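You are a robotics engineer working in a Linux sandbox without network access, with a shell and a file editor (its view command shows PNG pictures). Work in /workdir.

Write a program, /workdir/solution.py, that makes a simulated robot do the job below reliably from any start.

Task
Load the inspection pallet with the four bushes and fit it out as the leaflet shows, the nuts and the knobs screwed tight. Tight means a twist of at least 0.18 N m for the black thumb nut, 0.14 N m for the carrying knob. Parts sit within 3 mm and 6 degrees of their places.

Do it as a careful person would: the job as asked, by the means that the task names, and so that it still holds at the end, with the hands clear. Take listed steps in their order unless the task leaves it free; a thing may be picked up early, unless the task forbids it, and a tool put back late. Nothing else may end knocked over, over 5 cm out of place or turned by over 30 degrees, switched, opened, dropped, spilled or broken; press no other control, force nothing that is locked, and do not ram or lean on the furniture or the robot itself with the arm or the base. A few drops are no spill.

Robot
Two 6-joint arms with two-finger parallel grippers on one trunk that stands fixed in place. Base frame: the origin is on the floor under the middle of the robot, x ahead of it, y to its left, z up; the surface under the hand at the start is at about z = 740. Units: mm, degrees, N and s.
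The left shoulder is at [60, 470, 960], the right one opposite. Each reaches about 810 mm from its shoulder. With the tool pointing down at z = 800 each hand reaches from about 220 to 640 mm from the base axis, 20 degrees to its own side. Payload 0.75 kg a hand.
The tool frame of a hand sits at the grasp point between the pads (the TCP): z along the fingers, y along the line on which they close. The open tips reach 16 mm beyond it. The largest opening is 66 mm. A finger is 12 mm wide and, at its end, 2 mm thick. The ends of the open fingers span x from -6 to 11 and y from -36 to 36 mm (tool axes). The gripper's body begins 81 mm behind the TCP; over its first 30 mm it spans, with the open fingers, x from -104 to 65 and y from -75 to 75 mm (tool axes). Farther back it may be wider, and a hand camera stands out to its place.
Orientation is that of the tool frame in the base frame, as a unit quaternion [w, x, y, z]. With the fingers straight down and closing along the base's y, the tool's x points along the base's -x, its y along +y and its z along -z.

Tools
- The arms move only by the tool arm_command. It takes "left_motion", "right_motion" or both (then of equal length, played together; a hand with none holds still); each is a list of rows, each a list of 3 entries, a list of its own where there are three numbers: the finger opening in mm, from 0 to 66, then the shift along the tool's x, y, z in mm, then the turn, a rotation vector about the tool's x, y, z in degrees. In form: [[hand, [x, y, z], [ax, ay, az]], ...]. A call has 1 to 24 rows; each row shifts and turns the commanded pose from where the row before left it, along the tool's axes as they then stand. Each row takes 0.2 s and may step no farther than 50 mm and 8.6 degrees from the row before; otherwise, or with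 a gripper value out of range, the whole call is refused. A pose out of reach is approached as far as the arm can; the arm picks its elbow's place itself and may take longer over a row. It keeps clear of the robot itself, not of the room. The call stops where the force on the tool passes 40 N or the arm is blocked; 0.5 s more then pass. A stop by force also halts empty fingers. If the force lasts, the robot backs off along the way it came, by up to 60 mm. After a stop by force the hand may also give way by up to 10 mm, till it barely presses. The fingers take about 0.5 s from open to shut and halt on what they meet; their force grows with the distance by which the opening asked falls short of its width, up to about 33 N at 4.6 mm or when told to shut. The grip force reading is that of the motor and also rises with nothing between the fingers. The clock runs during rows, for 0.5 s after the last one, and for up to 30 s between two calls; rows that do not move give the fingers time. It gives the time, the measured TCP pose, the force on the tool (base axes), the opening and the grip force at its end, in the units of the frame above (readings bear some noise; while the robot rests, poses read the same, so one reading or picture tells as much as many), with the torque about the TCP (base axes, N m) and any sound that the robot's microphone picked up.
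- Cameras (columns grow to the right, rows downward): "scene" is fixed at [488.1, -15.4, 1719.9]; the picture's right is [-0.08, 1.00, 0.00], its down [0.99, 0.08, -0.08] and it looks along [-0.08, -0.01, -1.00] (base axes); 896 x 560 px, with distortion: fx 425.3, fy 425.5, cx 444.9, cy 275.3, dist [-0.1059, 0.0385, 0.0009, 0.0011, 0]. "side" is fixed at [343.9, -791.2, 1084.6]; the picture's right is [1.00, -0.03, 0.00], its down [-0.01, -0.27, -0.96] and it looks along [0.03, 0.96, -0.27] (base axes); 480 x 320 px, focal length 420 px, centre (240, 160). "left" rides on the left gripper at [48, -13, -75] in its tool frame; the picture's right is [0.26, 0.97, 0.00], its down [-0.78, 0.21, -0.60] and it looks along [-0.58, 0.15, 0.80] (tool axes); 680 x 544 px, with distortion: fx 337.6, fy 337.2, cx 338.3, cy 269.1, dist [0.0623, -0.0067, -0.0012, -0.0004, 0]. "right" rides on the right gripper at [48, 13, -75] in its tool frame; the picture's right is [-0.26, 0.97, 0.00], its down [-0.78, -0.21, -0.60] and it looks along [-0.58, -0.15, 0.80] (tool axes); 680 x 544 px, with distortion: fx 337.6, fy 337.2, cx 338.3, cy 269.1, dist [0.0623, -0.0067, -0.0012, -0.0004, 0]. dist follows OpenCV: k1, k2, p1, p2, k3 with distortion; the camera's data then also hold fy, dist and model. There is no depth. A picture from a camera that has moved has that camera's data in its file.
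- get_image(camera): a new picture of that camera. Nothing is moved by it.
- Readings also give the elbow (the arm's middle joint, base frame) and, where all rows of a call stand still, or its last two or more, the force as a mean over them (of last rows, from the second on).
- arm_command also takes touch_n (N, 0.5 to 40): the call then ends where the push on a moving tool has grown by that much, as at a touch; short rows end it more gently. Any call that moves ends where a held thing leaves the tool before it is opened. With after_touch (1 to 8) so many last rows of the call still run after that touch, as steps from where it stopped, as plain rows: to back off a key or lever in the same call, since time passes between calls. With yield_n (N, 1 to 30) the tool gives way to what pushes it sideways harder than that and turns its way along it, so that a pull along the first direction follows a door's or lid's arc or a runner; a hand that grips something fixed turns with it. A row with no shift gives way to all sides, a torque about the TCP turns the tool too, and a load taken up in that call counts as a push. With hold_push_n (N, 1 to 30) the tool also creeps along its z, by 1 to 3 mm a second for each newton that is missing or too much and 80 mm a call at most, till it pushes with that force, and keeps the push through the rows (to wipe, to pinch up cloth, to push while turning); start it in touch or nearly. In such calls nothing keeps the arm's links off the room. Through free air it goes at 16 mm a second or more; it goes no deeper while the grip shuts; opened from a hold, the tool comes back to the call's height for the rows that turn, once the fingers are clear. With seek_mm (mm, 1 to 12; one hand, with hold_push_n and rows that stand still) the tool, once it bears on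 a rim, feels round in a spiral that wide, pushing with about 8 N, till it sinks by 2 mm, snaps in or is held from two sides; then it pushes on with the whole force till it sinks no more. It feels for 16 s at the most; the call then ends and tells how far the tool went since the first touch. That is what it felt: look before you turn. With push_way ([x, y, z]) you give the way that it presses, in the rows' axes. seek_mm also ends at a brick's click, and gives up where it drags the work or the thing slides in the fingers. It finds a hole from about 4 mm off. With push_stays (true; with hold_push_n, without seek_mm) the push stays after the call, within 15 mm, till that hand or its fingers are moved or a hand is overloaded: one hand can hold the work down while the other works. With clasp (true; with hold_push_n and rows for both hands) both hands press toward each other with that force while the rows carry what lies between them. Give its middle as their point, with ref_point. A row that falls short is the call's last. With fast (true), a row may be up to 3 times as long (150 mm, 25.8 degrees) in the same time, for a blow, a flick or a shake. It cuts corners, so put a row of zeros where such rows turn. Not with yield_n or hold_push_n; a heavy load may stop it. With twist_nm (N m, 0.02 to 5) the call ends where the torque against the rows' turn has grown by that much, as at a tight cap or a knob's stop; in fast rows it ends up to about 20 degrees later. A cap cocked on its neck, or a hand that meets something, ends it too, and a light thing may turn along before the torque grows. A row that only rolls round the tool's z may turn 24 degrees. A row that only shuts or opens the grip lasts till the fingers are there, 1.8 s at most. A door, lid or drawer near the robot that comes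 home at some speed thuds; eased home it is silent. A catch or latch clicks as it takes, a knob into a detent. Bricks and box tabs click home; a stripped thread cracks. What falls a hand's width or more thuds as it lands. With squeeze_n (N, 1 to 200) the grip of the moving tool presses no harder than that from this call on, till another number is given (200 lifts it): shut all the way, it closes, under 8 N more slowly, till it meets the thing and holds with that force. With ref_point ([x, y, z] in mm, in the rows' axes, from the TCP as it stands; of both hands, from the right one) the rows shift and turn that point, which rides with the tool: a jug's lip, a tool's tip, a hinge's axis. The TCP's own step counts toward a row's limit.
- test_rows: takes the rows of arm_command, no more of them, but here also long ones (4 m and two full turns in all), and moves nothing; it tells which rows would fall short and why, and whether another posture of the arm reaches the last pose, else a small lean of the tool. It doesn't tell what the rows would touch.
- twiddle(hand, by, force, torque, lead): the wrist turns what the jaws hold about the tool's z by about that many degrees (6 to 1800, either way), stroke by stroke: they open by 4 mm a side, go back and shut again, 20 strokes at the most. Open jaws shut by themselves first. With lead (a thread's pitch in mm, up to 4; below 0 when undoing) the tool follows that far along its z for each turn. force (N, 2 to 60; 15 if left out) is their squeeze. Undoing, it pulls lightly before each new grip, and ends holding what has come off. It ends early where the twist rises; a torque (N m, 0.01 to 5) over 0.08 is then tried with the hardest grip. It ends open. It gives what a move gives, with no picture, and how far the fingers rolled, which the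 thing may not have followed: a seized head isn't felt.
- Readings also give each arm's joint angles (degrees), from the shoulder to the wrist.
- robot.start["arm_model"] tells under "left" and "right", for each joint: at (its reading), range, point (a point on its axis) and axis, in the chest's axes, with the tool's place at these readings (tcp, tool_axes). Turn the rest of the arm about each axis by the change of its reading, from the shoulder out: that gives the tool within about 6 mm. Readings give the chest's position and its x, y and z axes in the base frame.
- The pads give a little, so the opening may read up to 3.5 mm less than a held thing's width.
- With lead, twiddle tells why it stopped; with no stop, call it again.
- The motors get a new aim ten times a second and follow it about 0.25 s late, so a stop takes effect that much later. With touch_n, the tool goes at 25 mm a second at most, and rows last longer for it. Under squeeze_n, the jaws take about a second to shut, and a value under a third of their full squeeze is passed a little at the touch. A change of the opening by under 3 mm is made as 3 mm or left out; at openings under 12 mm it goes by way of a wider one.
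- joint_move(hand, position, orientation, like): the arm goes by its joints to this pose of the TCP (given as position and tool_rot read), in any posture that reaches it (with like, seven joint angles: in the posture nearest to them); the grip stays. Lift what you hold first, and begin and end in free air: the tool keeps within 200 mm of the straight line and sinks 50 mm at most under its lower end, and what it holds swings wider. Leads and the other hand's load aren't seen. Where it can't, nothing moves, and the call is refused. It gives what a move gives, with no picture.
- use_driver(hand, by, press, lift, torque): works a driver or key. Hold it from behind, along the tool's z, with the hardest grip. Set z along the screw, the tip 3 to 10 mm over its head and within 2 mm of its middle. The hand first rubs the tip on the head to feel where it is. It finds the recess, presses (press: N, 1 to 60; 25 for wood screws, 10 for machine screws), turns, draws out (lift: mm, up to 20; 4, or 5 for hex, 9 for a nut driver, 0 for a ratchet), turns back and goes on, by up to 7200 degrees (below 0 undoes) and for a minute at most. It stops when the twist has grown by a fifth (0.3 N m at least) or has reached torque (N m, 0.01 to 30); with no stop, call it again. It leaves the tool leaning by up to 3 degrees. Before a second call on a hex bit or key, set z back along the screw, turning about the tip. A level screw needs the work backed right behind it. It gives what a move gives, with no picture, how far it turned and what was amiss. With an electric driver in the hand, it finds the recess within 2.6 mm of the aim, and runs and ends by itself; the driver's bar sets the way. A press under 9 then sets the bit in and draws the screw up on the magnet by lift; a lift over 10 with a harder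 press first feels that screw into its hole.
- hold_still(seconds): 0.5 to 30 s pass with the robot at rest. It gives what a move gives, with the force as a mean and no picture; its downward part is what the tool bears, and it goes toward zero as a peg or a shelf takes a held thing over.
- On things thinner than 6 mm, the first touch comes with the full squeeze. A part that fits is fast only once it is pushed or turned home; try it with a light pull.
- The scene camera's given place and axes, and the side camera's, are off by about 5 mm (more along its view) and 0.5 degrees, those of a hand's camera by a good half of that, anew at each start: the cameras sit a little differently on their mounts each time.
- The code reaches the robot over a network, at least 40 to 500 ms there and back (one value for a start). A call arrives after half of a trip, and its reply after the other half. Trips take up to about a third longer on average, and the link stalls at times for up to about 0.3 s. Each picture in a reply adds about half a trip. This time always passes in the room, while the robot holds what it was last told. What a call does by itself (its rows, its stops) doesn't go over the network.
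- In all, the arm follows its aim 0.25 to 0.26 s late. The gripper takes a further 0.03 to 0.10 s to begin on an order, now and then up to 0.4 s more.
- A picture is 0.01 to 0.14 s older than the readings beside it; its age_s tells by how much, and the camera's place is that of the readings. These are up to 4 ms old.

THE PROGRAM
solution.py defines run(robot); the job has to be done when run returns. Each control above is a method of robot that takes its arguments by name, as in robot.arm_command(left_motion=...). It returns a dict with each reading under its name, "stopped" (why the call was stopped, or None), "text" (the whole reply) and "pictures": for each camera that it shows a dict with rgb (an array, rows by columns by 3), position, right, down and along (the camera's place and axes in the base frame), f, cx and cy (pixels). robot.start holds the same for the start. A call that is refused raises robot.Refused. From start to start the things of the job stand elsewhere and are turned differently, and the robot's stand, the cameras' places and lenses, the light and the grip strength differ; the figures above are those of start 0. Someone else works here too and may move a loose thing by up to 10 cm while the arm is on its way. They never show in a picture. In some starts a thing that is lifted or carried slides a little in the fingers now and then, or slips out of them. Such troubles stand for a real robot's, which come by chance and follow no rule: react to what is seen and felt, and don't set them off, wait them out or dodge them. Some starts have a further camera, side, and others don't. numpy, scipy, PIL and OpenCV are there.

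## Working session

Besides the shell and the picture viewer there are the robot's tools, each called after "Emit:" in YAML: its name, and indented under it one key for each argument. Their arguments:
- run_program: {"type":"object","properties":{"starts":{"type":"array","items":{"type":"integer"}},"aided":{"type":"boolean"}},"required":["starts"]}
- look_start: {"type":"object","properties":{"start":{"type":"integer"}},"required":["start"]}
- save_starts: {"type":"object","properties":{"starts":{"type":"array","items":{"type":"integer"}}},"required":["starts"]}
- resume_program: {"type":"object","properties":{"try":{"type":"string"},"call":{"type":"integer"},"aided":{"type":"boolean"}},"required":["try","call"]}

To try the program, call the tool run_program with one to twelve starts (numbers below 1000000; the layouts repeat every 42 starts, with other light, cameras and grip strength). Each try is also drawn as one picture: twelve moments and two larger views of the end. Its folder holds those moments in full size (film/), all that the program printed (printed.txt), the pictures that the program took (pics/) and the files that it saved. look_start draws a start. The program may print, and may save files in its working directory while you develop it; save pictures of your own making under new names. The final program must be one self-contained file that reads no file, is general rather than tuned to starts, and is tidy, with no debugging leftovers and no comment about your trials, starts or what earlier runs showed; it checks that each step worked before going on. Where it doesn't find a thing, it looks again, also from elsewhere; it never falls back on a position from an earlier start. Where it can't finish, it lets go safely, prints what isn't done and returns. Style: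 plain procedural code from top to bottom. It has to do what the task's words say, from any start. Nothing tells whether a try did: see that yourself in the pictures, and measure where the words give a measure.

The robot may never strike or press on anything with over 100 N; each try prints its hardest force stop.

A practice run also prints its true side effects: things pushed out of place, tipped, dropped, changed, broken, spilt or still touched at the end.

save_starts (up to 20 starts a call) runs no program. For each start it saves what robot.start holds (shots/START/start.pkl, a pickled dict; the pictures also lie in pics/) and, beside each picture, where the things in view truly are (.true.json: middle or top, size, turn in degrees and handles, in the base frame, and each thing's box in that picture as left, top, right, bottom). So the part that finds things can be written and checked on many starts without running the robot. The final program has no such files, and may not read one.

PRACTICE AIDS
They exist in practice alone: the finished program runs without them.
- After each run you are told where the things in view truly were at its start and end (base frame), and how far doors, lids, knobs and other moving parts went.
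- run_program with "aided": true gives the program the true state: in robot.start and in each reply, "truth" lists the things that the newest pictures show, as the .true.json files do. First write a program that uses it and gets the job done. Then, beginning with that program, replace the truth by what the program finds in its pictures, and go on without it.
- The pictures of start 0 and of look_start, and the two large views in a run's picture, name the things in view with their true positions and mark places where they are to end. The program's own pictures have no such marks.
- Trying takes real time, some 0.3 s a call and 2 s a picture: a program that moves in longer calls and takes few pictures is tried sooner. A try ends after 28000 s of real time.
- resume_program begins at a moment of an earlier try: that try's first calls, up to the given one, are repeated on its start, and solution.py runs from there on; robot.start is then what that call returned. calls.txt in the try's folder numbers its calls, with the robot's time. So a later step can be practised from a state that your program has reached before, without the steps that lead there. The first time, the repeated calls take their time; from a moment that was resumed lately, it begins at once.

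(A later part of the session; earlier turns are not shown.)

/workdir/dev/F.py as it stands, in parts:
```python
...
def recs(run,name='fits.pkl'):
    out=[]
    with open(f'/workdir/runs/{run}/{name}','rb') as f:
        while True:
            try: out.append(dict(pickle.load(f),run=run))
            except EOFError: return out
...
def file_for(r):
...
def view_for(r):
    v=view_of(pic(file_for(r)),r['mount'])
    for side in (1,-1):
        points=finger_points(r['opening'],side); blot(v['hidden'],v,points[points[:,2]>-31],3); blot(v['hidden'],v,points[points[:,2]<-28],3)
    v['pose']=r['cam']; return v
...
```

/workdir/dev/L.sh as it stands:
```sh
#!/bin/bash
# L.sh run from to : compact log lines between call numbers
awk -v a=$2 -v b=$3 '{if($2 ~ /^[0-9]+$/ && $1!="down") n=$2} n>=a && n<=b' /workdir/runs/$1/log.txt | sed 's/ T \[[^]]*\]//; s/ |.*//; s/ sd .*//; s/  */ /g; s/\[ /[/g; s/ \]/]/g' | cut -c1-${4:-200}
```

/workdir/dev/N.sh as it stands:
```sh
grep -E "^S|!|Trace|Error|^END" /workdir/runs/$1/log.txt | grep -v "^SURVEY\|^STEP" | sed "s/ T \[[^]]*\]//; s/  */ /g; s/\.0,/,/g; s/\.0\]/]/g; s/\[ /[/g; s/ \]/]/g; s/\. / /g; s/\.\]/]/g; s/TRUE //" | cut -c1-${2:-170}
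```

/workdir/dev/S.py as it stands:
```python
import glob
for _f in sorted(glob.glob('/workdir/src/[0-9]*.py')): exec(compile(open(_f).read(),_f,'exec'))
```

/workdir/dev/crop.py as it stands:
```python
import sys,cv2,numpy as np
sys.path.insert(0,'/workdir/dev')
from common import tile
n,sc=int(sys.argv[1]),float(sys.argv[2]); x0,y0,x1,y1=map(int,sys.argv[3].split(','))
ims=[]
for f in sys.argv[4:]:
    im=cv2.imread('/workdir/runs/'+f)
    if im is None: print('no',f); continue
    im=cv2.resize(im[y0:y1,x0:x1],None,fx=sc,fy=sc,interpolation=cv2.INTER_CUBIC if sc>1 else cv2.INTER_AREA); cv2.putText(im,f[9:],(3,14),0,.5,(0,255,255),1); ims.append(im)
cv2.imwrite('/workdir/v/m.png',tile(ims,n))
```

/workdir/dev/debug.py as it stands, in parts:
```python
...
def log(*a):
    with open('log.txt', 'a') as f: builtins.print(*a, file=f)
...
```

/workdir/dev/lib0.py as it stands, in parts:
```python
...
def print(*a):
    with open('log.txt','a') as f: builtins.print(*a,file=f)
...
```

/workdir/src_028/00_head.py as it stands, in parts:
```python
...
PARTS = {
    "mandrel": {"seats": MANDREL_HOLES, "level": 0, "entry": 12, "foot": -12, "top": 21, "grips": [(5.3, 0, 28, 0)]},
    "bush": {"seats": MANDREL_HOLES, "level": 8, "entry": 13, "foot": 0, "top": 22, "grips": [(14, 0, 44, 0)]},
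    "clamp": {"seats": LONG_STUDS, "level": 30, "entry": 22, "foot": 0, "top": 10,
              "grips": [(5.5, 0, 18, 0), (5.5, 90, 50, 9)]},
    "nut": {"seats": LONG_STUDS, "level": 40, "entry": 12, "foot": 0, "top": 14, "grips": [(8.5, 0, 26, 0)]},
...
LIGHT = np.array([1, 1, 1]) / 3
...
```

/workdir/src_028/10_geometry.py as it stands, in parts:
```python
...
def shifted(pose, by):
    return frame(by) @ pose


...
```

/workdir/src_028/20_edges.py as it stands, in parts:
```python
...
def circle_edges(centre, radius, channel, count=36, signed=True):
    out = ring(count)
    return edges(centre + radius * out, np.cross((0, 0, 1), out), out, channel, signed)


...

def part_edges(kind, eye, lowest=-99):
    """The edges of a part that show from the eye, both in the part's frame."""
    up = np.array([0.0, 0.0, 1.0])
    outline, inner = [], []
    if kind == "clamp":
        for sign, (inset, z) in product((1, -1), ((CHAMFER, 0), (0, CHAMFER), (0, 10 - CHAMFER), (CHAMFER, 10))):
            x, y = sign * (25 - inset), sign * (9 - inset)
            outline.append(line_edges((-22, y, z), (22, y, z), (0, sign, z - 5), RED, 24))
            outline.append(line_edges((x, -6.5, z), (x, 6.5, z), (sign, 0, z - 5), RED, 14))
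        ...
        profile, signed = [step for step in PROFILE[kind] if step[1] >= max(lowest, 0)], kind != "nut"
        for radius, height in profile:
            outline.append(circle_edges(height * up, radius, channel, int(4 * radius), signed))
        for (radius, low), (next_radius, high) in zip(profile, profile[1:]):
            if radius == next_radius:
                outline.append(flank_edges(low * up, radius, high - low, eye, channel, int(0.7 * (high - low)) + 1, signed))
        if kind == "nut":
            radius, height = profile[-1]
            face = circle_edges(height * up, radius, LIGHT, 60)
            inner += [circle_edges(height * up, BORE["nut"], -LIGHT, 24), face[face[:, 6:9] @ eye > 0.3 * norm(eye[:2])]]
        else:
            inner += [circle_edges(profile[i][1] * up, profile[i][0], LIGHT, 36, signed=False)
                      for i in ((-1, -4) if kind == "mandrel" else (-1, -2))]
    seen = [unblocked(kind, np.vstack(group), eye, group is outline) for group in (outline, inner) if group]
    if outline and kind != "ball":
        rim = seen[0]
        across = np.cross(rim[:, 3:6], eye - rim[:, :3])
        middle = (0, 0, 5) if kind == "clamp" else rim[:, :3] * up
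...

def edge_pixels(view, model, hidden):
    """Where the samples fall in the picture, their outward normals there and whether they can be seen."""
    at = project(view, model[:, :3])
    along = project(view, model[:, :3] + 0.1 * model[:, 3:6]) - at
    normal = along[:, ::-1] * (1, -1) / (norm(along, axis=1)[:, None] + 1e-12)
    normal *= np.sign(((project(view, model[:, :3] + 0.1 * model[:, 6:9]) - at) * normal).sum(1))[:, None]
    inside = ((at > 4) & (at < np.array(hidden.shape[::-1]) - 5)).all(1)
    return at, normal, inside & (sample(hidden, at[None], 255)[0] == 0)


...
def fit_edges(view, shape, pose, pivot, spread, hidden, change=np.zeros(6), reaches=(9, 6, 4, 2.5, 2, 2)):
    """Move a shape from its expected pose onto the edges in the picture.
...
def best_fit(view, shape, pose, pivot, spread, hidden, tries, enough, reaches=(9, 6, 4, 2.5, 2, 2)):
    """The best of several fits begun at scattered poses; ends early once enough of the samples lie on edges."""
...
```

```bash
cd /workdir; bash dev/N.sh 028_start135 150 | head -14; bash dev/L.sh 028_start135 84 146 150 | grep -v "fit.*track_pallet\|fit.*track_held" | head -84
```

```text
SPLAN 20 mandrel 28 left cost 39 lean 40 take -60 put 0 [414 -147 760] 0 -> [-42 36 0] 0 6.1s
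S put 47 mandrel [0 0 0] above 12.0 
S put 63 mandrel [0 0 0] above 0.8 
S done 67 mandrel 22 [-0.06 0.22 -0.18] 
SPLAN 67 mandrel 28 right cost 32 lean 32 take -53 put 3 [414 -200 760] 0 -> [42 36 0] 0 1.1s
S put 98 mandrel [0 0 0] above 10.3 
S put 111 mandrel [0 0 0] above 10.9 
S put 124 mandrel [0.71 0.71 0] above 10.7 
S put 134 mandrel [-0.71 0.71 0] above 10.9 
S put 151 mandrel [-0.71 -0.71 0] above -0.7 
S done 155 mandrel 22 [1.05 0.01 -0.58] 
SPLAN 155 mandrel 28 right cost 18 lean 28 take -12 put 53 [468 -146 760] 0 -> [-42 -36 0] 0 0.5s
S put 182 mandrel [0 0 0] above 0.1 
S done 186 mandrel 22 [-0.23 -0.27 0.17] 
 go 84 r [543.2 -15.6 771.] miss [1.66 0.69 1.84] rot 0.3 F [-1.5 -1.1 -0.9] g 26.5/31
 held mandrel grip pt [3.55 -0.14 14.58] axis [-30.6 0.28] on pallet [42.5 33.56 20.57] tilt 0.3
 pallet True moved [0.16 0.31 0.14 -0.08 -0. -0.11] point [42.7 33.82 8.7]
 go 86 r [542.9 -15.5 766.] miss [0.57 -0.6 -1.82] rot 0.4 F [1.3 0.1 -1.4] g 26.5/31
 go 87 r [542.9 -15.6 764.] miss [1.73 0.64 1.52] rot 0.3 F [-5. -5.8 0.1] g 26.5/31
 go 88 r [542.9 -15.5 764.] miss [-1.41 -1.66 -5.19] rot 0.4 F [0.9 0.5 1.4] g 26.5/31
 go 89 r [542.9 -15.6 764.] miss [-1.13 -1.23 -3.09] rot 0.2 F [0.5 0.4 0.5] g 26.5/31
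 go 90 r [542.9 -15.5 764.] miss [-0.44 -0.57 -0.68] rot 0.2 F [0.5 1.8 0.] g 26.5/32
 push 91 r [542.9 -15.5 760.7] miss [-0.7 -0.52 -1.92] rot 0.1 F [3.9 4.1 -0.8] g 26.5/30
 push 92 r [542.9 -15.5 759.] miss [-1.77 -0.94 -3.74] rot 0.4 F [2.6 1.6 0.8] g 26.5/31
 push 93 r [542.9 -15.6 759.] miss [-1.36 -0.95 -3.05] rot 0.2 F [3.4 3.2 0.8] g 26.5/31
 push 94 r [542.9 -15.5 759.] miss [-1.34 -0.51 -2.54] rot 0.1 F [4. 3.3 0.5] g 26.5/31
 push 95 r [542.9 -15.5 759.] miss [-1.58 0.27 -0.07] rot 0.5 F [3.3 3.5 1.1] g 26.5/31
 down 3.0 [545.83 -14.53 759.22] F [1.3 3.6 3.] g 26.5/31
 down 6.0 [547.09 -14.49 758.69] F [0.6 1.9 11.1] g 26.1/31
 held mandrel grip pt [3.56 -0.21 14.2] axis [-34.52 0.93] on pallet [41.48 39.09 9.98] tilt 1.4
 pallet True moved [0.28 0.2 0.34 0.01 0.03 -0.13] point [41.75 39. -1.68]
S put 98 mandrel [0. 0. 0.] above 10.3 
 go 99 r [545.9 -14.9 769.] miss [2.78 2.26 8.47] rot 0.7 F [6.3 7.5 -1.3] g 26.1/30
 held mandrel grip pt [3.56 -0.13 14.2] axis [-32.12 0.35] on pallet [43.67 36.73 11.53] tilt 0.6
 pallet True moved [-0.28 0.29 -0.41 -0.03 -0.02 0.14] point [43.3 37.11 -0.88]
 go 101 r [542.6 -15.7 766.] miss [2.29 1.26 1.3] rot 0.4 F [-4.1 -5.2 0.5] g 26.1/31
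 go 102 r [542.6 -15.7 764.] miss [-0.3 0.5 -0.28] rot 0.2 F [-2.2 -3.3 0.2] g 26.1/31
 push 103 r [542.5 -15.7 760.3] miss [-1.75 -2.3 -4.62] rot 0.4 F [3.7 3.5 0.3] g 26.1/30
 push 104 r [542.6 -15.7 760.9] miss [-1.03 -1.03 -2.36] rot 0.2 F [-1.7 -1.2 -0.5] g 26.1/31
 push 105 r [542.6 -15.7 759.3] miss [-1.74 -1.03 -4.16] rot 0.3 F [2.4 1.9 0.5] g 26.1/31
 push 106 r [542.6 -15.7 759.5] miss [-1.49 -1.56 -4.04] rot 0.3 F [2.6 1.9 1.] g 26.1/31
 push 107 r [542.6 -15.7 759.5] miss [-1.59 -1.61 -3.89] rot 0.3 F [0.3 0.6 0.2] g 26.1/32
 down 3.0 [545.13 -12.93 763.83] F [-4.6 -3.8 1.9] g 26.1/30
 down 6.0 [547.35 -12.2 760.1] F [0.5 2.9 5.5] g 26.1/31
 down 9.0 [547.54 -12.32 760.07] F [-5.3 -5.8 7.7] g 26.1/31
 held mandrel grip pt [3.24 -0.11 14.91] axis [-32.4 0.28] on pallet [39.12 41.3 10.64] tilt 2.3
 pallet True moved [-0.03 0.03 0.2 0. 0.01 -0.02] point [38.82 41.73 -1.15]
S put 111 mandrel [0. 0. 0.] above 10.9 
 go 112 r [548.1 -12.2 769.] miss [0.7 1.03 5.76] rot 0.4 F [5.4 6.4 -2.3] g 26.1/31
 held mandrel grip pt [3.18 -0.11 14.99] axis [-32.47 0.39] on pallet [40.02 40.7 14.21] tilt 1.9
 pallet True moved [-0.08 -0.12 -0.44 -0.04 -0.02 0.03] point [39.76 40.94 1.77]
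 go 114 r [543.3 -15.1 766.] miss [2.27 1.91 2.73] rot 0.5 F [-3.5 -4.2 -0.6] g 26.1/31
 go 115 r [543.3 -15.1 764.] miss [0.25 -0.52 1.52] rot 0.3 F [0.8 2.2 -0.2] g 26.1/32
 push 116 r [543.2 -15.1 759.] miss [-1.14 -1.43 -3.42] rot 0.3 F [1.2 1.5 -1.1] g 26.1/30
 push 117 r [543.3 -15.1 759.] miss [-1.67 -1.46 -4.65] rot 0.2 F [-5.7 -7.2 0.8] g 26.1/31
 push 118 r [543.3 -15.1 759.7] miss [-1.78 -1.6 -4.09] rot 0.3 F [-2.8 -2.9 0.7] g 26.1/31
 push 119 r [543.3 -15.1 759.8] miss [-1.31 -1.64 -4.02] rot 0.2 F [-4.5 -5.1 -0.2] g 26.1/31
 push 120 r [543.3 -15.1 759.8] miss [-1.63 -1.61 -3.71] rot 0.3 F [3. 2.6 -1.5] g 26.1/31
 down 3.0 [545.88 -12.29 765.04] F [-2. -3.2 0.8] g 26.1/31
 down 6.0 [546.12 -12.25 760.08] F [0. 0. 1.] g 26.1/31
 down 9.0 [546.92 -12.14 759.44] F [-4.4 -5.3 8.2] g 26.1/31
 held mandrel grip pt [3.18 -0.08 15.] axis [-32.55 0.35] on pallet [38.77 40.19 10.43] tilt 1.9
 pallet True moved [0.05 0.22 0.25 0.01 0.02 -0.02] point [38.58 40.72 -1.32]
S put 124 mandrel [0.71 0.71 0.] above 10.7 
 go 125 r [547. -12. 769.] miss [0.04 0.19 2.8] rot 0.4 F [3.1 2.3 -1.9] g 26.1/31
 held mandrel grip pt [3.37 -0.17 14.7] axis [-32.35 0.06] on pallet [39.03 40.1 17.34] tilt 1.9
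 pallet True moved [-0.12 -0.27 -0.27 -0.03 -0.02 0.03] point [38.66 40.15 5.07]
 go 127 r [541.9 -15.1 766.] miss [0.45 -0.05 3.1] rot 0.1 F [5.7 7.7 -2.2] g 26.1/31
 push 128 r [541.8 -15.1 759.] miss [-1.5 1.71 -0.88] rot 0.2 F [6.7 8.2 -0.6] g 26.1/31
 push 129 r [541.8 -15.1 757.9] miss [-2. 1.42 -1.27] rot 0.3 F [0.1 0.1 0.1] g 26.1/31
 push 130 r [541.8 -15.1 757.2] miss [-2.26 1.35 -1.52] rot 0.4 F [-2. -2.7 0.5] g 26.1/31
 down 3.0 [546.86 -13.66 760.42] F [3.4 4.5 -1.] g 26.1/31
 down 6.0 [547.79 -13.47 759.58] F [0. 0.7 8.8] g 26.1/31
 down 9.0 [547.95 -13.32 759.62] F [-3.4 -3.2 9.5] g 26.1/31
 held mandrel grip pt [3.25 -0.14 14.92] axis [-32.48 0.22] on pallet [39.95 41.2 10.5] tilt 2.5
 pallet True moved [0.05 0.34 0.35 0.01 0.03 -0.05] point [39.82 42.02 -1.14]
S put 134 mandrel [-0.71 0.71 0.] above 10.9 
 go 135 r [548.3 -13.3 769.] miss [0.08 1.46 0.18] rot 0.5 F [2.1 2.8 -2.1] g 26.1/31
 held mandrel grip pt [3.31 -0.21 14.76] axis [-32.2 0.16] on pallet [41.44 41.3 19.91] tilt 2.5
 pallet True moved [-0.08 -0.28 -0.22 -0.01 -0.04 0.1] point [41.25 41.53 7.7]
 go 137 r [541.8 -16.6 766.] miss [-1.12 0.28 0.81] rot 0.1 F [3.5 3.7 -0.8] g 26.1/30
 go 138 r [541.8 -16.6 764.] miss [-0.12 -0.94 -2.25] rot 0.2 F [-4.4 -4.7 -0.2] g 26.1/31
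 go 139 r [541.8 -16.6 764.] miss [-0.58 -0.31 -0.72] rot 0.1 F [0.2 -1.1 -1.] g 26.1/31
 push 140 r [541.8 -16.6 760.7] miss [0.04 0.22 -1.28] rot 0.2 F [1.7 3.3 -1.5] g 26.1/30
 push 141 r [541.8 -16.6 759.] miss [-0.91 -0.31 -0.71] rot 0.3 F [5.1 5.5 0.8] g 26.1/31
 push 142 r [541.8 -16.6 757.7] miss [0.44 0.02 -2.16] rot 0.3 F [-2.9 -3.1 2.3] g 26.1/31
 push 143 r [541.8 -16.6 757.9] miss [-0.02 -0.18 -1.98] rot 0.4 F [0.6 -0.7 2.] g 26.1/31
 push 144 r [541.8 -16.6 757.9] miss [-0.84 -0.16 -1.97] rot 0.4 F [3.4 5.8 2.8] g 26.1/30
 down 3.0 [544.64 -15.9 758.78] F [4.6 5. -0.6] g 26.1/31
 down 6.0 [544.55 -16.11 753.92] F [6.1 5.8 0.9] g 26.1/31
 down 9.0 [544.62 -16.4 752.38] F [-2.4 -3.9 3.1] g 26.1/31
 down 12.0 [544.81 -16.04 749.18] F [-2.6 -4.2 3.] g 26.1/31
 down 15.0 [545.03 -15.97 748.31] F [-7.6 -7.3 6.9] g 26.1/31
 down 18.0 [545.85 -15.52 747.92] F [-6.5 -7.7 8.] g 26.1/31
```

```bash
cd /workdir; cat > /tmp/t15.py <<'EOF'
import glob,re,numpy as np
np.set_printoptions(precision=2,suppress=True)
seqs=[]
for f in glob.glob('/workdir/runs/02[678]_start*/log.txt'):
    cur=[];done=None
    for l in open(f):
        w=l.split()
        if not w: continue
        if w[0]=='push':
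            a=re.findall(r'\[(.*?)\]',l); cur.append((np.array(a[1].split(),float),np.array(a[2].split(),float),np.array(a[5].split(),float)))
        elif w[0]=='down':
            if cur: done=cur
            cur=[]
        elif l.startswith('S put') and done:
            seqs.append((done,float(l.split('above')[1].split()[0]),w[3])); done=None
        elif w[0] in('go','grip'): cur=[]
print(len(seqs),np.bincount([len(s[0]) for s in seqs]))
E={'mandrel':3,'bush':3,'clamp':3,'nut':8.4,'knob':8.5,'ball':3}
for n in range(1,6):
    S=[s for s in seqs if len(s[0])==n]; print(n,len(S),'fail',np.mean([s[1]>E[s[2]] for s in S]).round(2))
for lo,hi in ((0,48),(48,200)):
  print('bend',lo,hi,'fail',np.mean([s[1]>E[s[2]] for s in seqs if lo<s[0][0][2][2]<=hi]).round(2))
  for k in range(4):
    P=[(s[0][k][0],s[0][k+1][0]) for s in seqs if len(s[0])>k+1 and lo<s[0][0][2][2]<=hi]
    A=np.array([p[0] for p in P]);B=np.array([p[1] for p in P])
    print(k,len(P),'rms',np.sqrt((A**2).mean(0)),np.sqrt((B**2).mean(0)),'mean',B.mean(0),'slope',(A*B).sum(0)/(A*A).sum(0))
EOF
python3 /tmp/t15.py
```

```text
827 [  0 111 416 119  35 146]
1 111 fail 0.41
2 416 fail 0.16
3 119 fail 0.12
4 35 fail 0.17
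5 146 fail 0.75
bend 0 48 fail 0.1
0 80 rms [0.82 0.86 2.25] [0.87 0.79 2.05] mean [-0.22 -0.1  -0.61] slope [0.69 0.57 0.52]
1 45 rms [0.98 0.83 2.36] [0.92 0.95 2.28] mean [-0.32 -0.37 -1.19] slope [0.53 0.72 0.64]
2 28 rms [0.96 1.03 2.65] [0.85 0.85 2.2 ] mean [-0.35 -0.38 -1.58] slope [0.71 0.65 0.64]
3 23 rms [0.88 0.88 2.32] [0.9  0.81 2.27] mean [-0.33 -0.22 -1.35] slope [0.55 0.63 0.66]
bend 48 200 fail 0.32
0 636 rms [0.97 0.93 1.58] [1.14 1.18 1.9 ] mean [ 0.1   0.09 -0.14] slope [0.47 0.6  0.53]
1 255 rms [1.1  1.25 2.2 ] [1.06 1.33 2.06] mean [-0.42 -0.44 -1.09] slope [0.58 0.79 0.68]
2 153 rms [1.2  1.55 2.42] [1.28 1.6  2.45] mean [-0.82 -0.93 -1.86] slope [0.92 0.95 0.87]
3 123 rms [1.36 1.74 2.6 ] [1.44 1.84 2.56] mean [-1.08 -1.25 -2.3 ] slope [1.   1.03 0.95]
```

```bash
cd /workdir; cat > /tmp/t16.py <<'EOF'
exec(open('/workdir/dev/F.py').read())
for run in sorted(glob.glob('/workdir/runs/028_start*')):
    run=run.split('/')[-1]; R=recs(run); out=''
    if run.endswith('134'): R=[r for r in R if r['n']<380]
    if run.endswith('163'): R=[r for r in R if r['n']<1650]
    for who in ('track_part','track_held'):
        out+=' |'
        for kind in PARTS:
            best={}
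            for r in R:
                if r['who']==who and r['kind']==kind: best[r['n']]=max(best.get(r['n'],0),r['share'])
            v=np.sort(list(best.values()))
            if len(v): out+=' %s %d,%d/%d'%(kind[:2],100*v[0],100*v[min(1,len(v)-1)],100*np.median(v))
    print(run[9:],out)
EOF
python3 /tmp/t16.py
```

```text
134  | ma 79,82/85 bu 79,79/83 cl 79,84/87 nu 47,49/51 | ma 65,67/73 bu 69,72/75 cl 75,78/81 nu 78,84/84
135  | ma 71,80/90 bu 78,81/84 cl 80,90/95 nu 57,60/80 kn 81,84/88 ba 76,82/95 | ma 57,58/70 bu 68,69/77 cl 86,88/93 nu 68,68/81 kn 78,79/81 ba 54,60/79
137  | ma 84,86/89 bu 80,80/83 cl 0,0/93 nu 57,66/77 kn 85,86/92 ba 94,95/98 | ma 73,75/78 bu 68,68/75 cl 79,80/86 nu 68,74/77 kn 82,86/87 ba 72,80/84
138  | ma 72,85/89 bu 14,20/84 cl 86,87/90 nu 67,67/82 kn 85,85/91 ba 96,96/98 | ma 61,68/77 bu 67,68/75 cl 80,81/88 nu 66,75/85 kn 78,80/80 ba 66,68/81
142  | ma 61,70/88 bu 76,79/83 cl 86,89/96 nu 66,70/80 kn 84,84/93 ba 86,95/98 | ma 57,64/71 bu 68,69/73 cl 73,73/79 nu 69,71/73 kn 83,83/85 ba 67,69/78
144  | ma 85,86/90 bu 72,78/83 cl 88,88/91 nu 68,69/80 kn 85,87/91 ba 97,97/100 | ma 67,71/78 bu 69,70/74 cl 75,76/77 nu 74,82/87 kn 80,82/86 ba 71,74/81
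146  | ma 73,84/88 bu 6,8/82 cl 89,90/95 nu 65,70/83 kn 86,87/93 ba 94,96/100 | ma 58,62/74 bu 67,68/76 cl 76,78/81 nu 77,78/83 kn 80,82/84 ba 55,68/81
147  | ma 85,85/90 bu 78,80/85 cl 88,92/95 nu 60,65/81 kn 84,88/93 ba 90,92/100 | ma 68,70/79 bu 65,69/77 cl 92,94/95 nu 76,84/86 kn 81,82/85 ba 17,71/82
150  | ma 84,85/90 bu 77,78/84 cl 0,0/94 nu 67,69/82 kn 87,87/90 ba 88,89/98 | ma 65,70/75 bu 69,71/80 cl 88,91/91 nu 70,71/77 kn 83,83/86 ba 21,67/82
152  | ma 83,85/90 bu 78,80/84 cl 79,80/85 nu 67,70/81 kn 85,86/90 ba 94,98/100 | ma 68,73/80 bu 65,68/80 cl 74,75/80 nu 76,79/83 kn 87,88/89 ba 68,70/80
163  | ma 77,78/87 bu 74,77/84 cl 79,83/88 nu 68,70/85 kn 82,84/95 ba 83,93/88 | ma 64,68/78 bu 67,70/77 cl 77,77/78 nu 71,80/81 kn 81,82/85 ba 72,72/79
164  | ma 80,84/88 bu 12,13/83 cl 89,94/95 nu 64,66/80 kn 82,83/89 ba 92,94/98 | ma 69,74/80 bu 70,74/78 cl 74,85/87 nu 66,68/73 kn 80,82/88 ba 61,62/79
```

```bash
cd /workdir; for s in 147 150; do n=$(awk '/^SPLAN.* ball/{b=1} b&&/fit.*track_held/{for(i=1;i<=NF;i++) if($i=="share" && $(i+1)<0.3) {print $2; exit}}' runs/028_start$s/log.txt); bash dev/L.sh 028_start$s $((n-3)) $((n+5)) 150 | grep -v track_pallet; echo; done
cat > /tmp/t17.py <<'EOF'
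exec(open('/workdir/dev/F.py').read())
src=open('/workdir/src/20_edges.py').read(); i=src.index('def part_edges'); code=src[i:src.index('def edge_pixels')]
V={'old':code}
V['play']=code.replace('face = circle_edges(height * up, radius, LIGHT, 60)','face = circle_edges((height-.3) * up, radius+.3, LIGHT, 60); face[:,13]=.55')
V['play+bore']=V['play'].replace('-LIGHT, 24), face','-LIGHT, 40), face')
V['bore']=code.replace('-LIGHT, 24), face','-LIGHT, 40), face')
rows={k:[] for k in V}
for run in sorted(glob.glob('/workdir/runs/028_start*')):
    run=run.split('/')[-1]; R=[r for r in recs(run) if r['kind']=='nut' and r['who'] in('track_part','track_held') and (r['n']<380 or not run.endswith('134'))]
    R=sorted([r for r in R if file_for(r)],key=lambda r:r['share']); R=R[:4]+[r for r in R[4:] if r['who']=='track_held'][:2]
    for r in R:
        v=view_for(r)
        for k,c in V.items():
            exec(c)
            f=fit_edges(v,lambda e:part_edges('nut',e,0),r['pose'],r['pose'][:3,3],np.diag([1.5,1.5,1.1,.4,.4,.1])**2.,v['hidden'])
            g=best_fit(v,lambda e:part_edges('nut',e,0),shifted(r['pose'],(20,22,0)),r['pose'][:3,3],np.diag([4,4,2,.4,.4,.1])**2.,v['hidden'],3,.9)
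            rows[k].append((f['share'],norm(f['change'][:2]),abs(f['change'][2]),g['share']*(g['hits']>=30)))
for k in V:
    a=np.array(rows[k]); print(k,len(a),np.sort(a[:,0])[:8],np.median(a[:,0]).round(2),'shift',a[:,1:3].mean(0),a[:,1:3].max(0),'false',np.sort(a[:,3])[-3:])
EOF
time python3 /tmp/t17.py
```

```text
 fit 1213 track_held [-0.15 -0.06 0.01 -0.07 0.07 0.04] hits 28 share 0.17
 fit 1213 track_held [-0.2 -0.15 0.26 -0.16 1.18 0.11] hits 28 share 0.18
 held ball grip pt [4.02 -0.12 14.36] axis [-31.84 -0.81] on pallet [-100.75 52.2 0.68] tilt 1.8
 pallet False moved [0. -0. -0. -0. -0. 0.] point [-101.01 52.46 -11.32]
S put 1213 ball [0. 0. 0.] above 0.7 
 push 1214 r [492. 38.6 749.7] miss [-0.01 0.41 0.12] rot 0.3 F [-2.4 -1.9 1.] g 12.6/25
 grip 1215 26.6 F [-3. -3.2 0.1] g 26.7/0
 go 1216 r [492.1 36.9 817.] miss [0.66 0.65 6.98] rot 0.5 F [6.7 7.1 -1.6] g 26.7/0
 pallet True moved [0.1 -0.01 -0.23 -0.04 -0.03 0.01] point [-98.59 51.69 48.79]
 fit 1217 track_part [0.2 0.16 -0.37 0.06 0.11 0.] hits 96 share 0.91
 part ball 71 tilt 0 [491.75 37.69 760.63] on pallet [-100.14 52.21 -0.37]
S done 1217 ball 22 [0.21 0.14 -0.37] 
STEP 1217 ball sim 2232 real 4571
SPLAN 1217 ball 14 right cost 4 lean 12 take 29 put 57 [476. -243. 760.] 0 -> [-100. -52. 0.] 0 0.5s
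 go 1218 r [491.3 36.1 873.3] miss [0.74 0.28 1.05] rot 0.2 F [-0.9 -1.9 -1.1] g 39.7/0

 fit 1182 track_held [0.46 -0.12 -0.29 0.78 1.09 -0.5] hits 22 share 0.14
 fit 1182 track_held [9.28 -1.82 -3.91 -0.46 27. 0.85] hits 33 share 0.22
 held ball grip pt [2.43 0. 14.13] axis [-32.51 -0.42] on pallet [-101.64 53.4 -0.55] tilt 2.1
 pallet False moved [0. -0. -0. -0. -0. -0.] point [-101.89 53.75 -12.54]
S put 1182 ball [0. 0. 0.] above -0.5 
 push 1183 r [521. 49.6 748.5] miss [-0.01 0.38 -0.07] rot 0.4 F [-4.3 -6.5 0.4] g 12.7/33
 grip 1184 26.7 F [3. 3. 0.9] g 26.7/0
 go 1185 r [519.9 47.3 817.] miss [0.42 0.05 -0.34] rot 0.3 F [4. 3.7 -0.4] g 26.7/0
 pallet True moved [0.11 0.32 -0.14 0.02 -0.03 -0.08] point [-99.48 52.47 56.2]
 fit 1186 track_part [0.21 0.14 -0.17 -0.06 0.01 -0.] hits 95 share 0.90
 part ball 68 tilt 0 [519.28 47.87 760.83] on pallet [-100.13 52.21 -0.17]
S done 1186 ball 22 [0.21 0.13 -0.17] 
STEP 1186 ball sim 2553 real 4723
SPLAN 1186 ball 14 right cost 6 lean 16 take 22 put 65 [596. -255. 760.] 0 -> [-100. -52. 0.] 0 0.5s
 go 1187 r [519.6 47.2 873.4] miss [1.72 1.23 2.61] rot 0.2 F [-0.6 -1.1 0.3] g 39.6/0

old 70 [0.46 0.47 0.5  0.57 0.58 0.59 0.61 0.62] 0.71 shift [0.06 0.09] [0.25 0.47] false [0.37 0.38 0.38]
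play 70 [0.53 0.54 0.56 0.58 0.58 0.6  0.61 0.65] 0.79 shift [0.08 0.11] [0.56 0.75] false [0.38 0.38 0.74]
play+bore 70 [0.54 0.56 0.58 0.58 0.61 0.61 0.62 0.63] 0.8 shift [0.07 0.11] [0.6  0.82] false [0.36 0.38 0.68]
bore 70 [0.53 0.53 0.57 0.57 0.59 0.6  0.61 0.61] 0.73 shift [0.07 0.11] [0.35 0.48] false [0.31 0.38 0.38]
real	1m13.762s
user	1m4.234s
sys	0m4.821s
```

```bash
cd /workdir; python3 dev/crop.py 3 0.7 0,0,680,544 028_start147/o1213.jpg 028_start150/o1182.jpg 028_start163/o1624.jpg 028_start163/o1644.jpg 028_start163/o1678.jpg 028_start163/o1705.jpg; bash dev/L.sh 028_start163 1676 1706 150 | grep -v "fit.*track_pallet" | grep "held\|down\|S put" | head -30
```

```text
 fit 1678 track_held [-0.59 -0.03 -0.58 1.29 4.03 -1.18] hits 94 share 0.59
 fit 1678 track_held [-1.02 0.14 0.23 0.91 12.1 -1.14] hits 131 share 0.85
 held ball grip pt [3.6 0.08 14.01] axis [-51.46 1.3] on pallet [-100.17 52.55 11.17] tilt 1.8
S put 1678 ball [-0.71 -0.71 0.] above 11.2 
 fit 1680 track_held [-0.03 -0.09 0.1 -0.09 -0.19 0.12] hits 131 share 0.85
 held ball grip pt [3.57 -0. 14.11] axis [-51.27 1.16] on pallet [-99.66 52.94 17.3] tilt 1.9
 down 3.0 [625.33 -20.42 767.78] F [2.2 3.6 0.] g 12.2/23
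 down 6.0 [625.03 -19.69 768.91] F [-0.3 -1.2 8.2] g 12.2/23
 fit 1691 track_held [-0.38 -0.09 1.35 0.15 0.11 -0.18] hits 130 share 0.83
 held ball grip pt [3.22 -0.02 15.36] axis [-51.55 1.54] on pallet [-103.98 56.02 19.44] tilt 6.0
S put 1691 ball [0.71 -0.71 0.] above 19.1 
 fit 1693 track_held [-0.4 -0.17 1.33 0.04 0.27 -0.03] hits 129 share 0.83
 held ball grip pt [3.21 -0.09 15.34] axis [-51.72 1.35] on pallet [-104.2 55.23 19.85] tilt 5.9
 down 3.0 [623.45 -17.86 768.02] F [2.7 4.2 0.9] g 12.2/23
 down 6.0 [623.09 -17.05 768.38] F [-2.5 -0.8 8.4] g 12.2/23
 fit 1705 track_held [-0.46 -0.23 1.4 -0. 0.21 0.04] hits 132 share 0.85
 held ball grip pt [3.15 -0.15 15.41] axis [-51.67 1.27] on pallet [-106.47 53.02 19.32] tilt 6.5
S put 1705 ball [1.56 0.9 0.] above 19.4 
```

View /workdir/v/m.png

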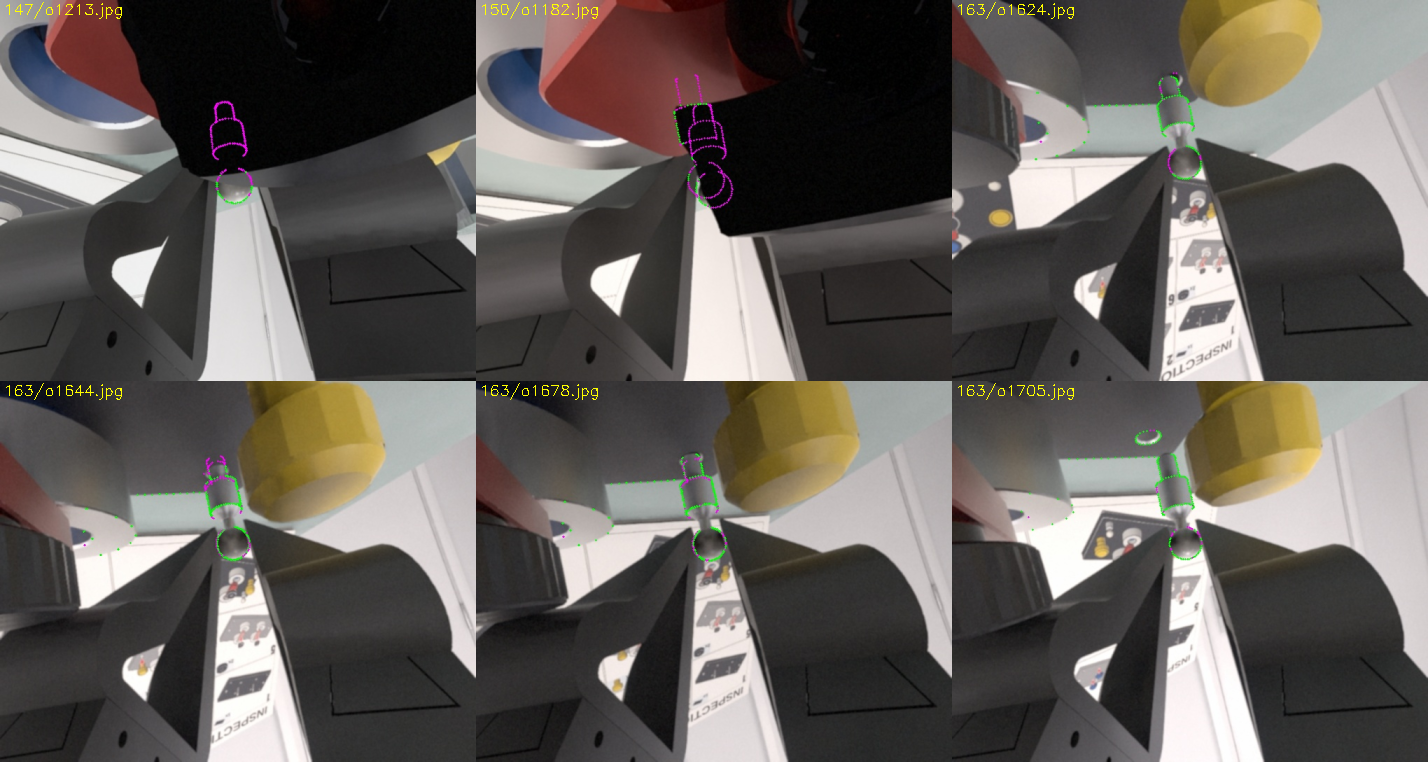

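```bash
cd /workdir; bash dev/L.sh 028_start134 390 397 170 | grep -v "fit\|part"; bash dev/L.sh 028_start134 434 440 170| grep -v "fit\|part"; python3 - <<'EOF'
import glob,re,numpy as np
V=[]
for f in glob.glob('/workdir/runs/02[678]_start*/log.txt'):
    L=open(f).read().split('\n')
    for a,b in zip(L,L[1:]):
        w=a.split()
        if w[:1]==['grip'] and w[2]=='0' and b.split()[:1]==['go']:
            x=re.findall(r'\[(.*?)\]',b); V.append((float(x[1].split()[2]),float(x[2].split()[2]),f[14:-8],w[1]))
print(len(V)); print(sorted(V)[-8:]); print(sorted(V,key=lambda v:v[1])[:8])
EOF
```

```text
 go 390 r [546.9 -142.3 821.3] miss [0.81 1.45 2.45] rot 0.4 F [-3. -2.3 -1.9] g 39.6/0
 go 391 r [546.9 -142.4 817.3] miss [-0.33 -0.76 -1.48] rot 0.1 F [4.5 3.2 0.2] g 39.6/0
 grip 392 0 F [5. 4. 1.8] g 24.8/33
 go 393 r [547.6 -142.1 840.8] miss [9.89 1.74 21.59] rot 2.6 F [0. 1.1 -15.1] g 24.8/33
 go 394 r [537.7 -143.8 872.7] miss [6.36 8.91 37.46] rot 4.1 F [12.3 8.2 -19.1] g 24.8/33
 ! 395 arm_command stopped in row 9 (right hand): the arm was blocked; the commanded pose is now the measured one ['stopped in row 9 (right hand): the arm was blocked; th
 go 395 r [322.7 28.4 779.7] miss [-59.66 78.71 -41.46] rot 8.5 F [-11.9 16.4 -0.6] g 24.8/33
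S TROUBLE 395 stopped in row 9 (right hand): the arm was blocked
 ! 396 arm_command stopped in row 3 (right hand): the held thing left the tool; the commanded pose is now the measured one ['stopped in row 3 (right hand): the held thing
 go 396 r [382.3 -50.3 892.9] miss [-63.36 63.44 32.35] rot 8.6 F [1.5 1.9 0.2] g 0.0/26
S TROUBLE 396 stopped in row 3 (right hand): the held thing left the tool
 push 397 r [445.7 -113.8 860.6] miss [-0. 0.1 0.1] rot 0.0 F [1.5 1.6 0.3] g 0.0/26
 go 434 r [429.7 -102.1 817.3] miss [-0.52 -1.26 -0.81] rot 0.3 F [3. 2.9 -1.3] g 40.0/0
 go 435 r [429.7 -102.1 817.2] miss [0.56 -0.11 0.04] rot 0.1 F [-0.2 0.2 -0.2] g 40.0/0
 grip 436 0 F [-1.1 -0.5 0.4] g 24.8/33
 go 437 r [429.6 -102. 839.3] miss [6.3 5.02 18.57] rot 2.4 F [-1.9 -2.3 -16.2] g 24.8/33
 go 438 r [423.3 -107. 873.] miss [4.87 9.28 35.57] rot 4.2 F [8.6 7.2 -21.5] g 24.8/33
 ! 439 arm_command stopped in row 5 (right hand): the held thing left the tool; the commanded pose is now the measured one ['stopped in row 5 (right hand): the held thing
 go 439 r [322. 28. 777.7] miss [-45.67 84.78 -77.67] rot 13.1 F [2.3 2.3 1.7] g 0.0/26
S TROUBLE 439 stopped in row 5 (right hand): the held thing left the tool
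 push 440 r [367.7 -56.8 855.3] miss [0.1 0. 0.1] rot 0.0 F [1.5 1.8 -0.1] g 0.0/26
505
[(13.82, -3.9, '026_start7', '1107'), (13.82, -1.4, '026_start5', '1312'), (15.16, -3.4, '026_start7', '1196'), (15.64, -2.1, '026_start5', '1285'), (17.56, -15.9, '028_start134', '468'), (18.1, -16.9, '028_start134', '500'), (18.57, -16.2, '028_start134', '436'), (21.59, -15.1, '028_start134', '392')]
[(18.1, -16.9, '028_start134', '500'), (18.57, -16.2, '028_start134', '436'), (17.56, -15.9, '028_start134', '468'), (21.59, -15.1, '028_start134', '392'), (13.82, -3.9, '026_start7', '1107'), (5.68, -3.7, '027_start102', '366'), (9.49, -3.6, '028_start142', '149'), (9.09, -3.5, '026_start7', '1214')]
```

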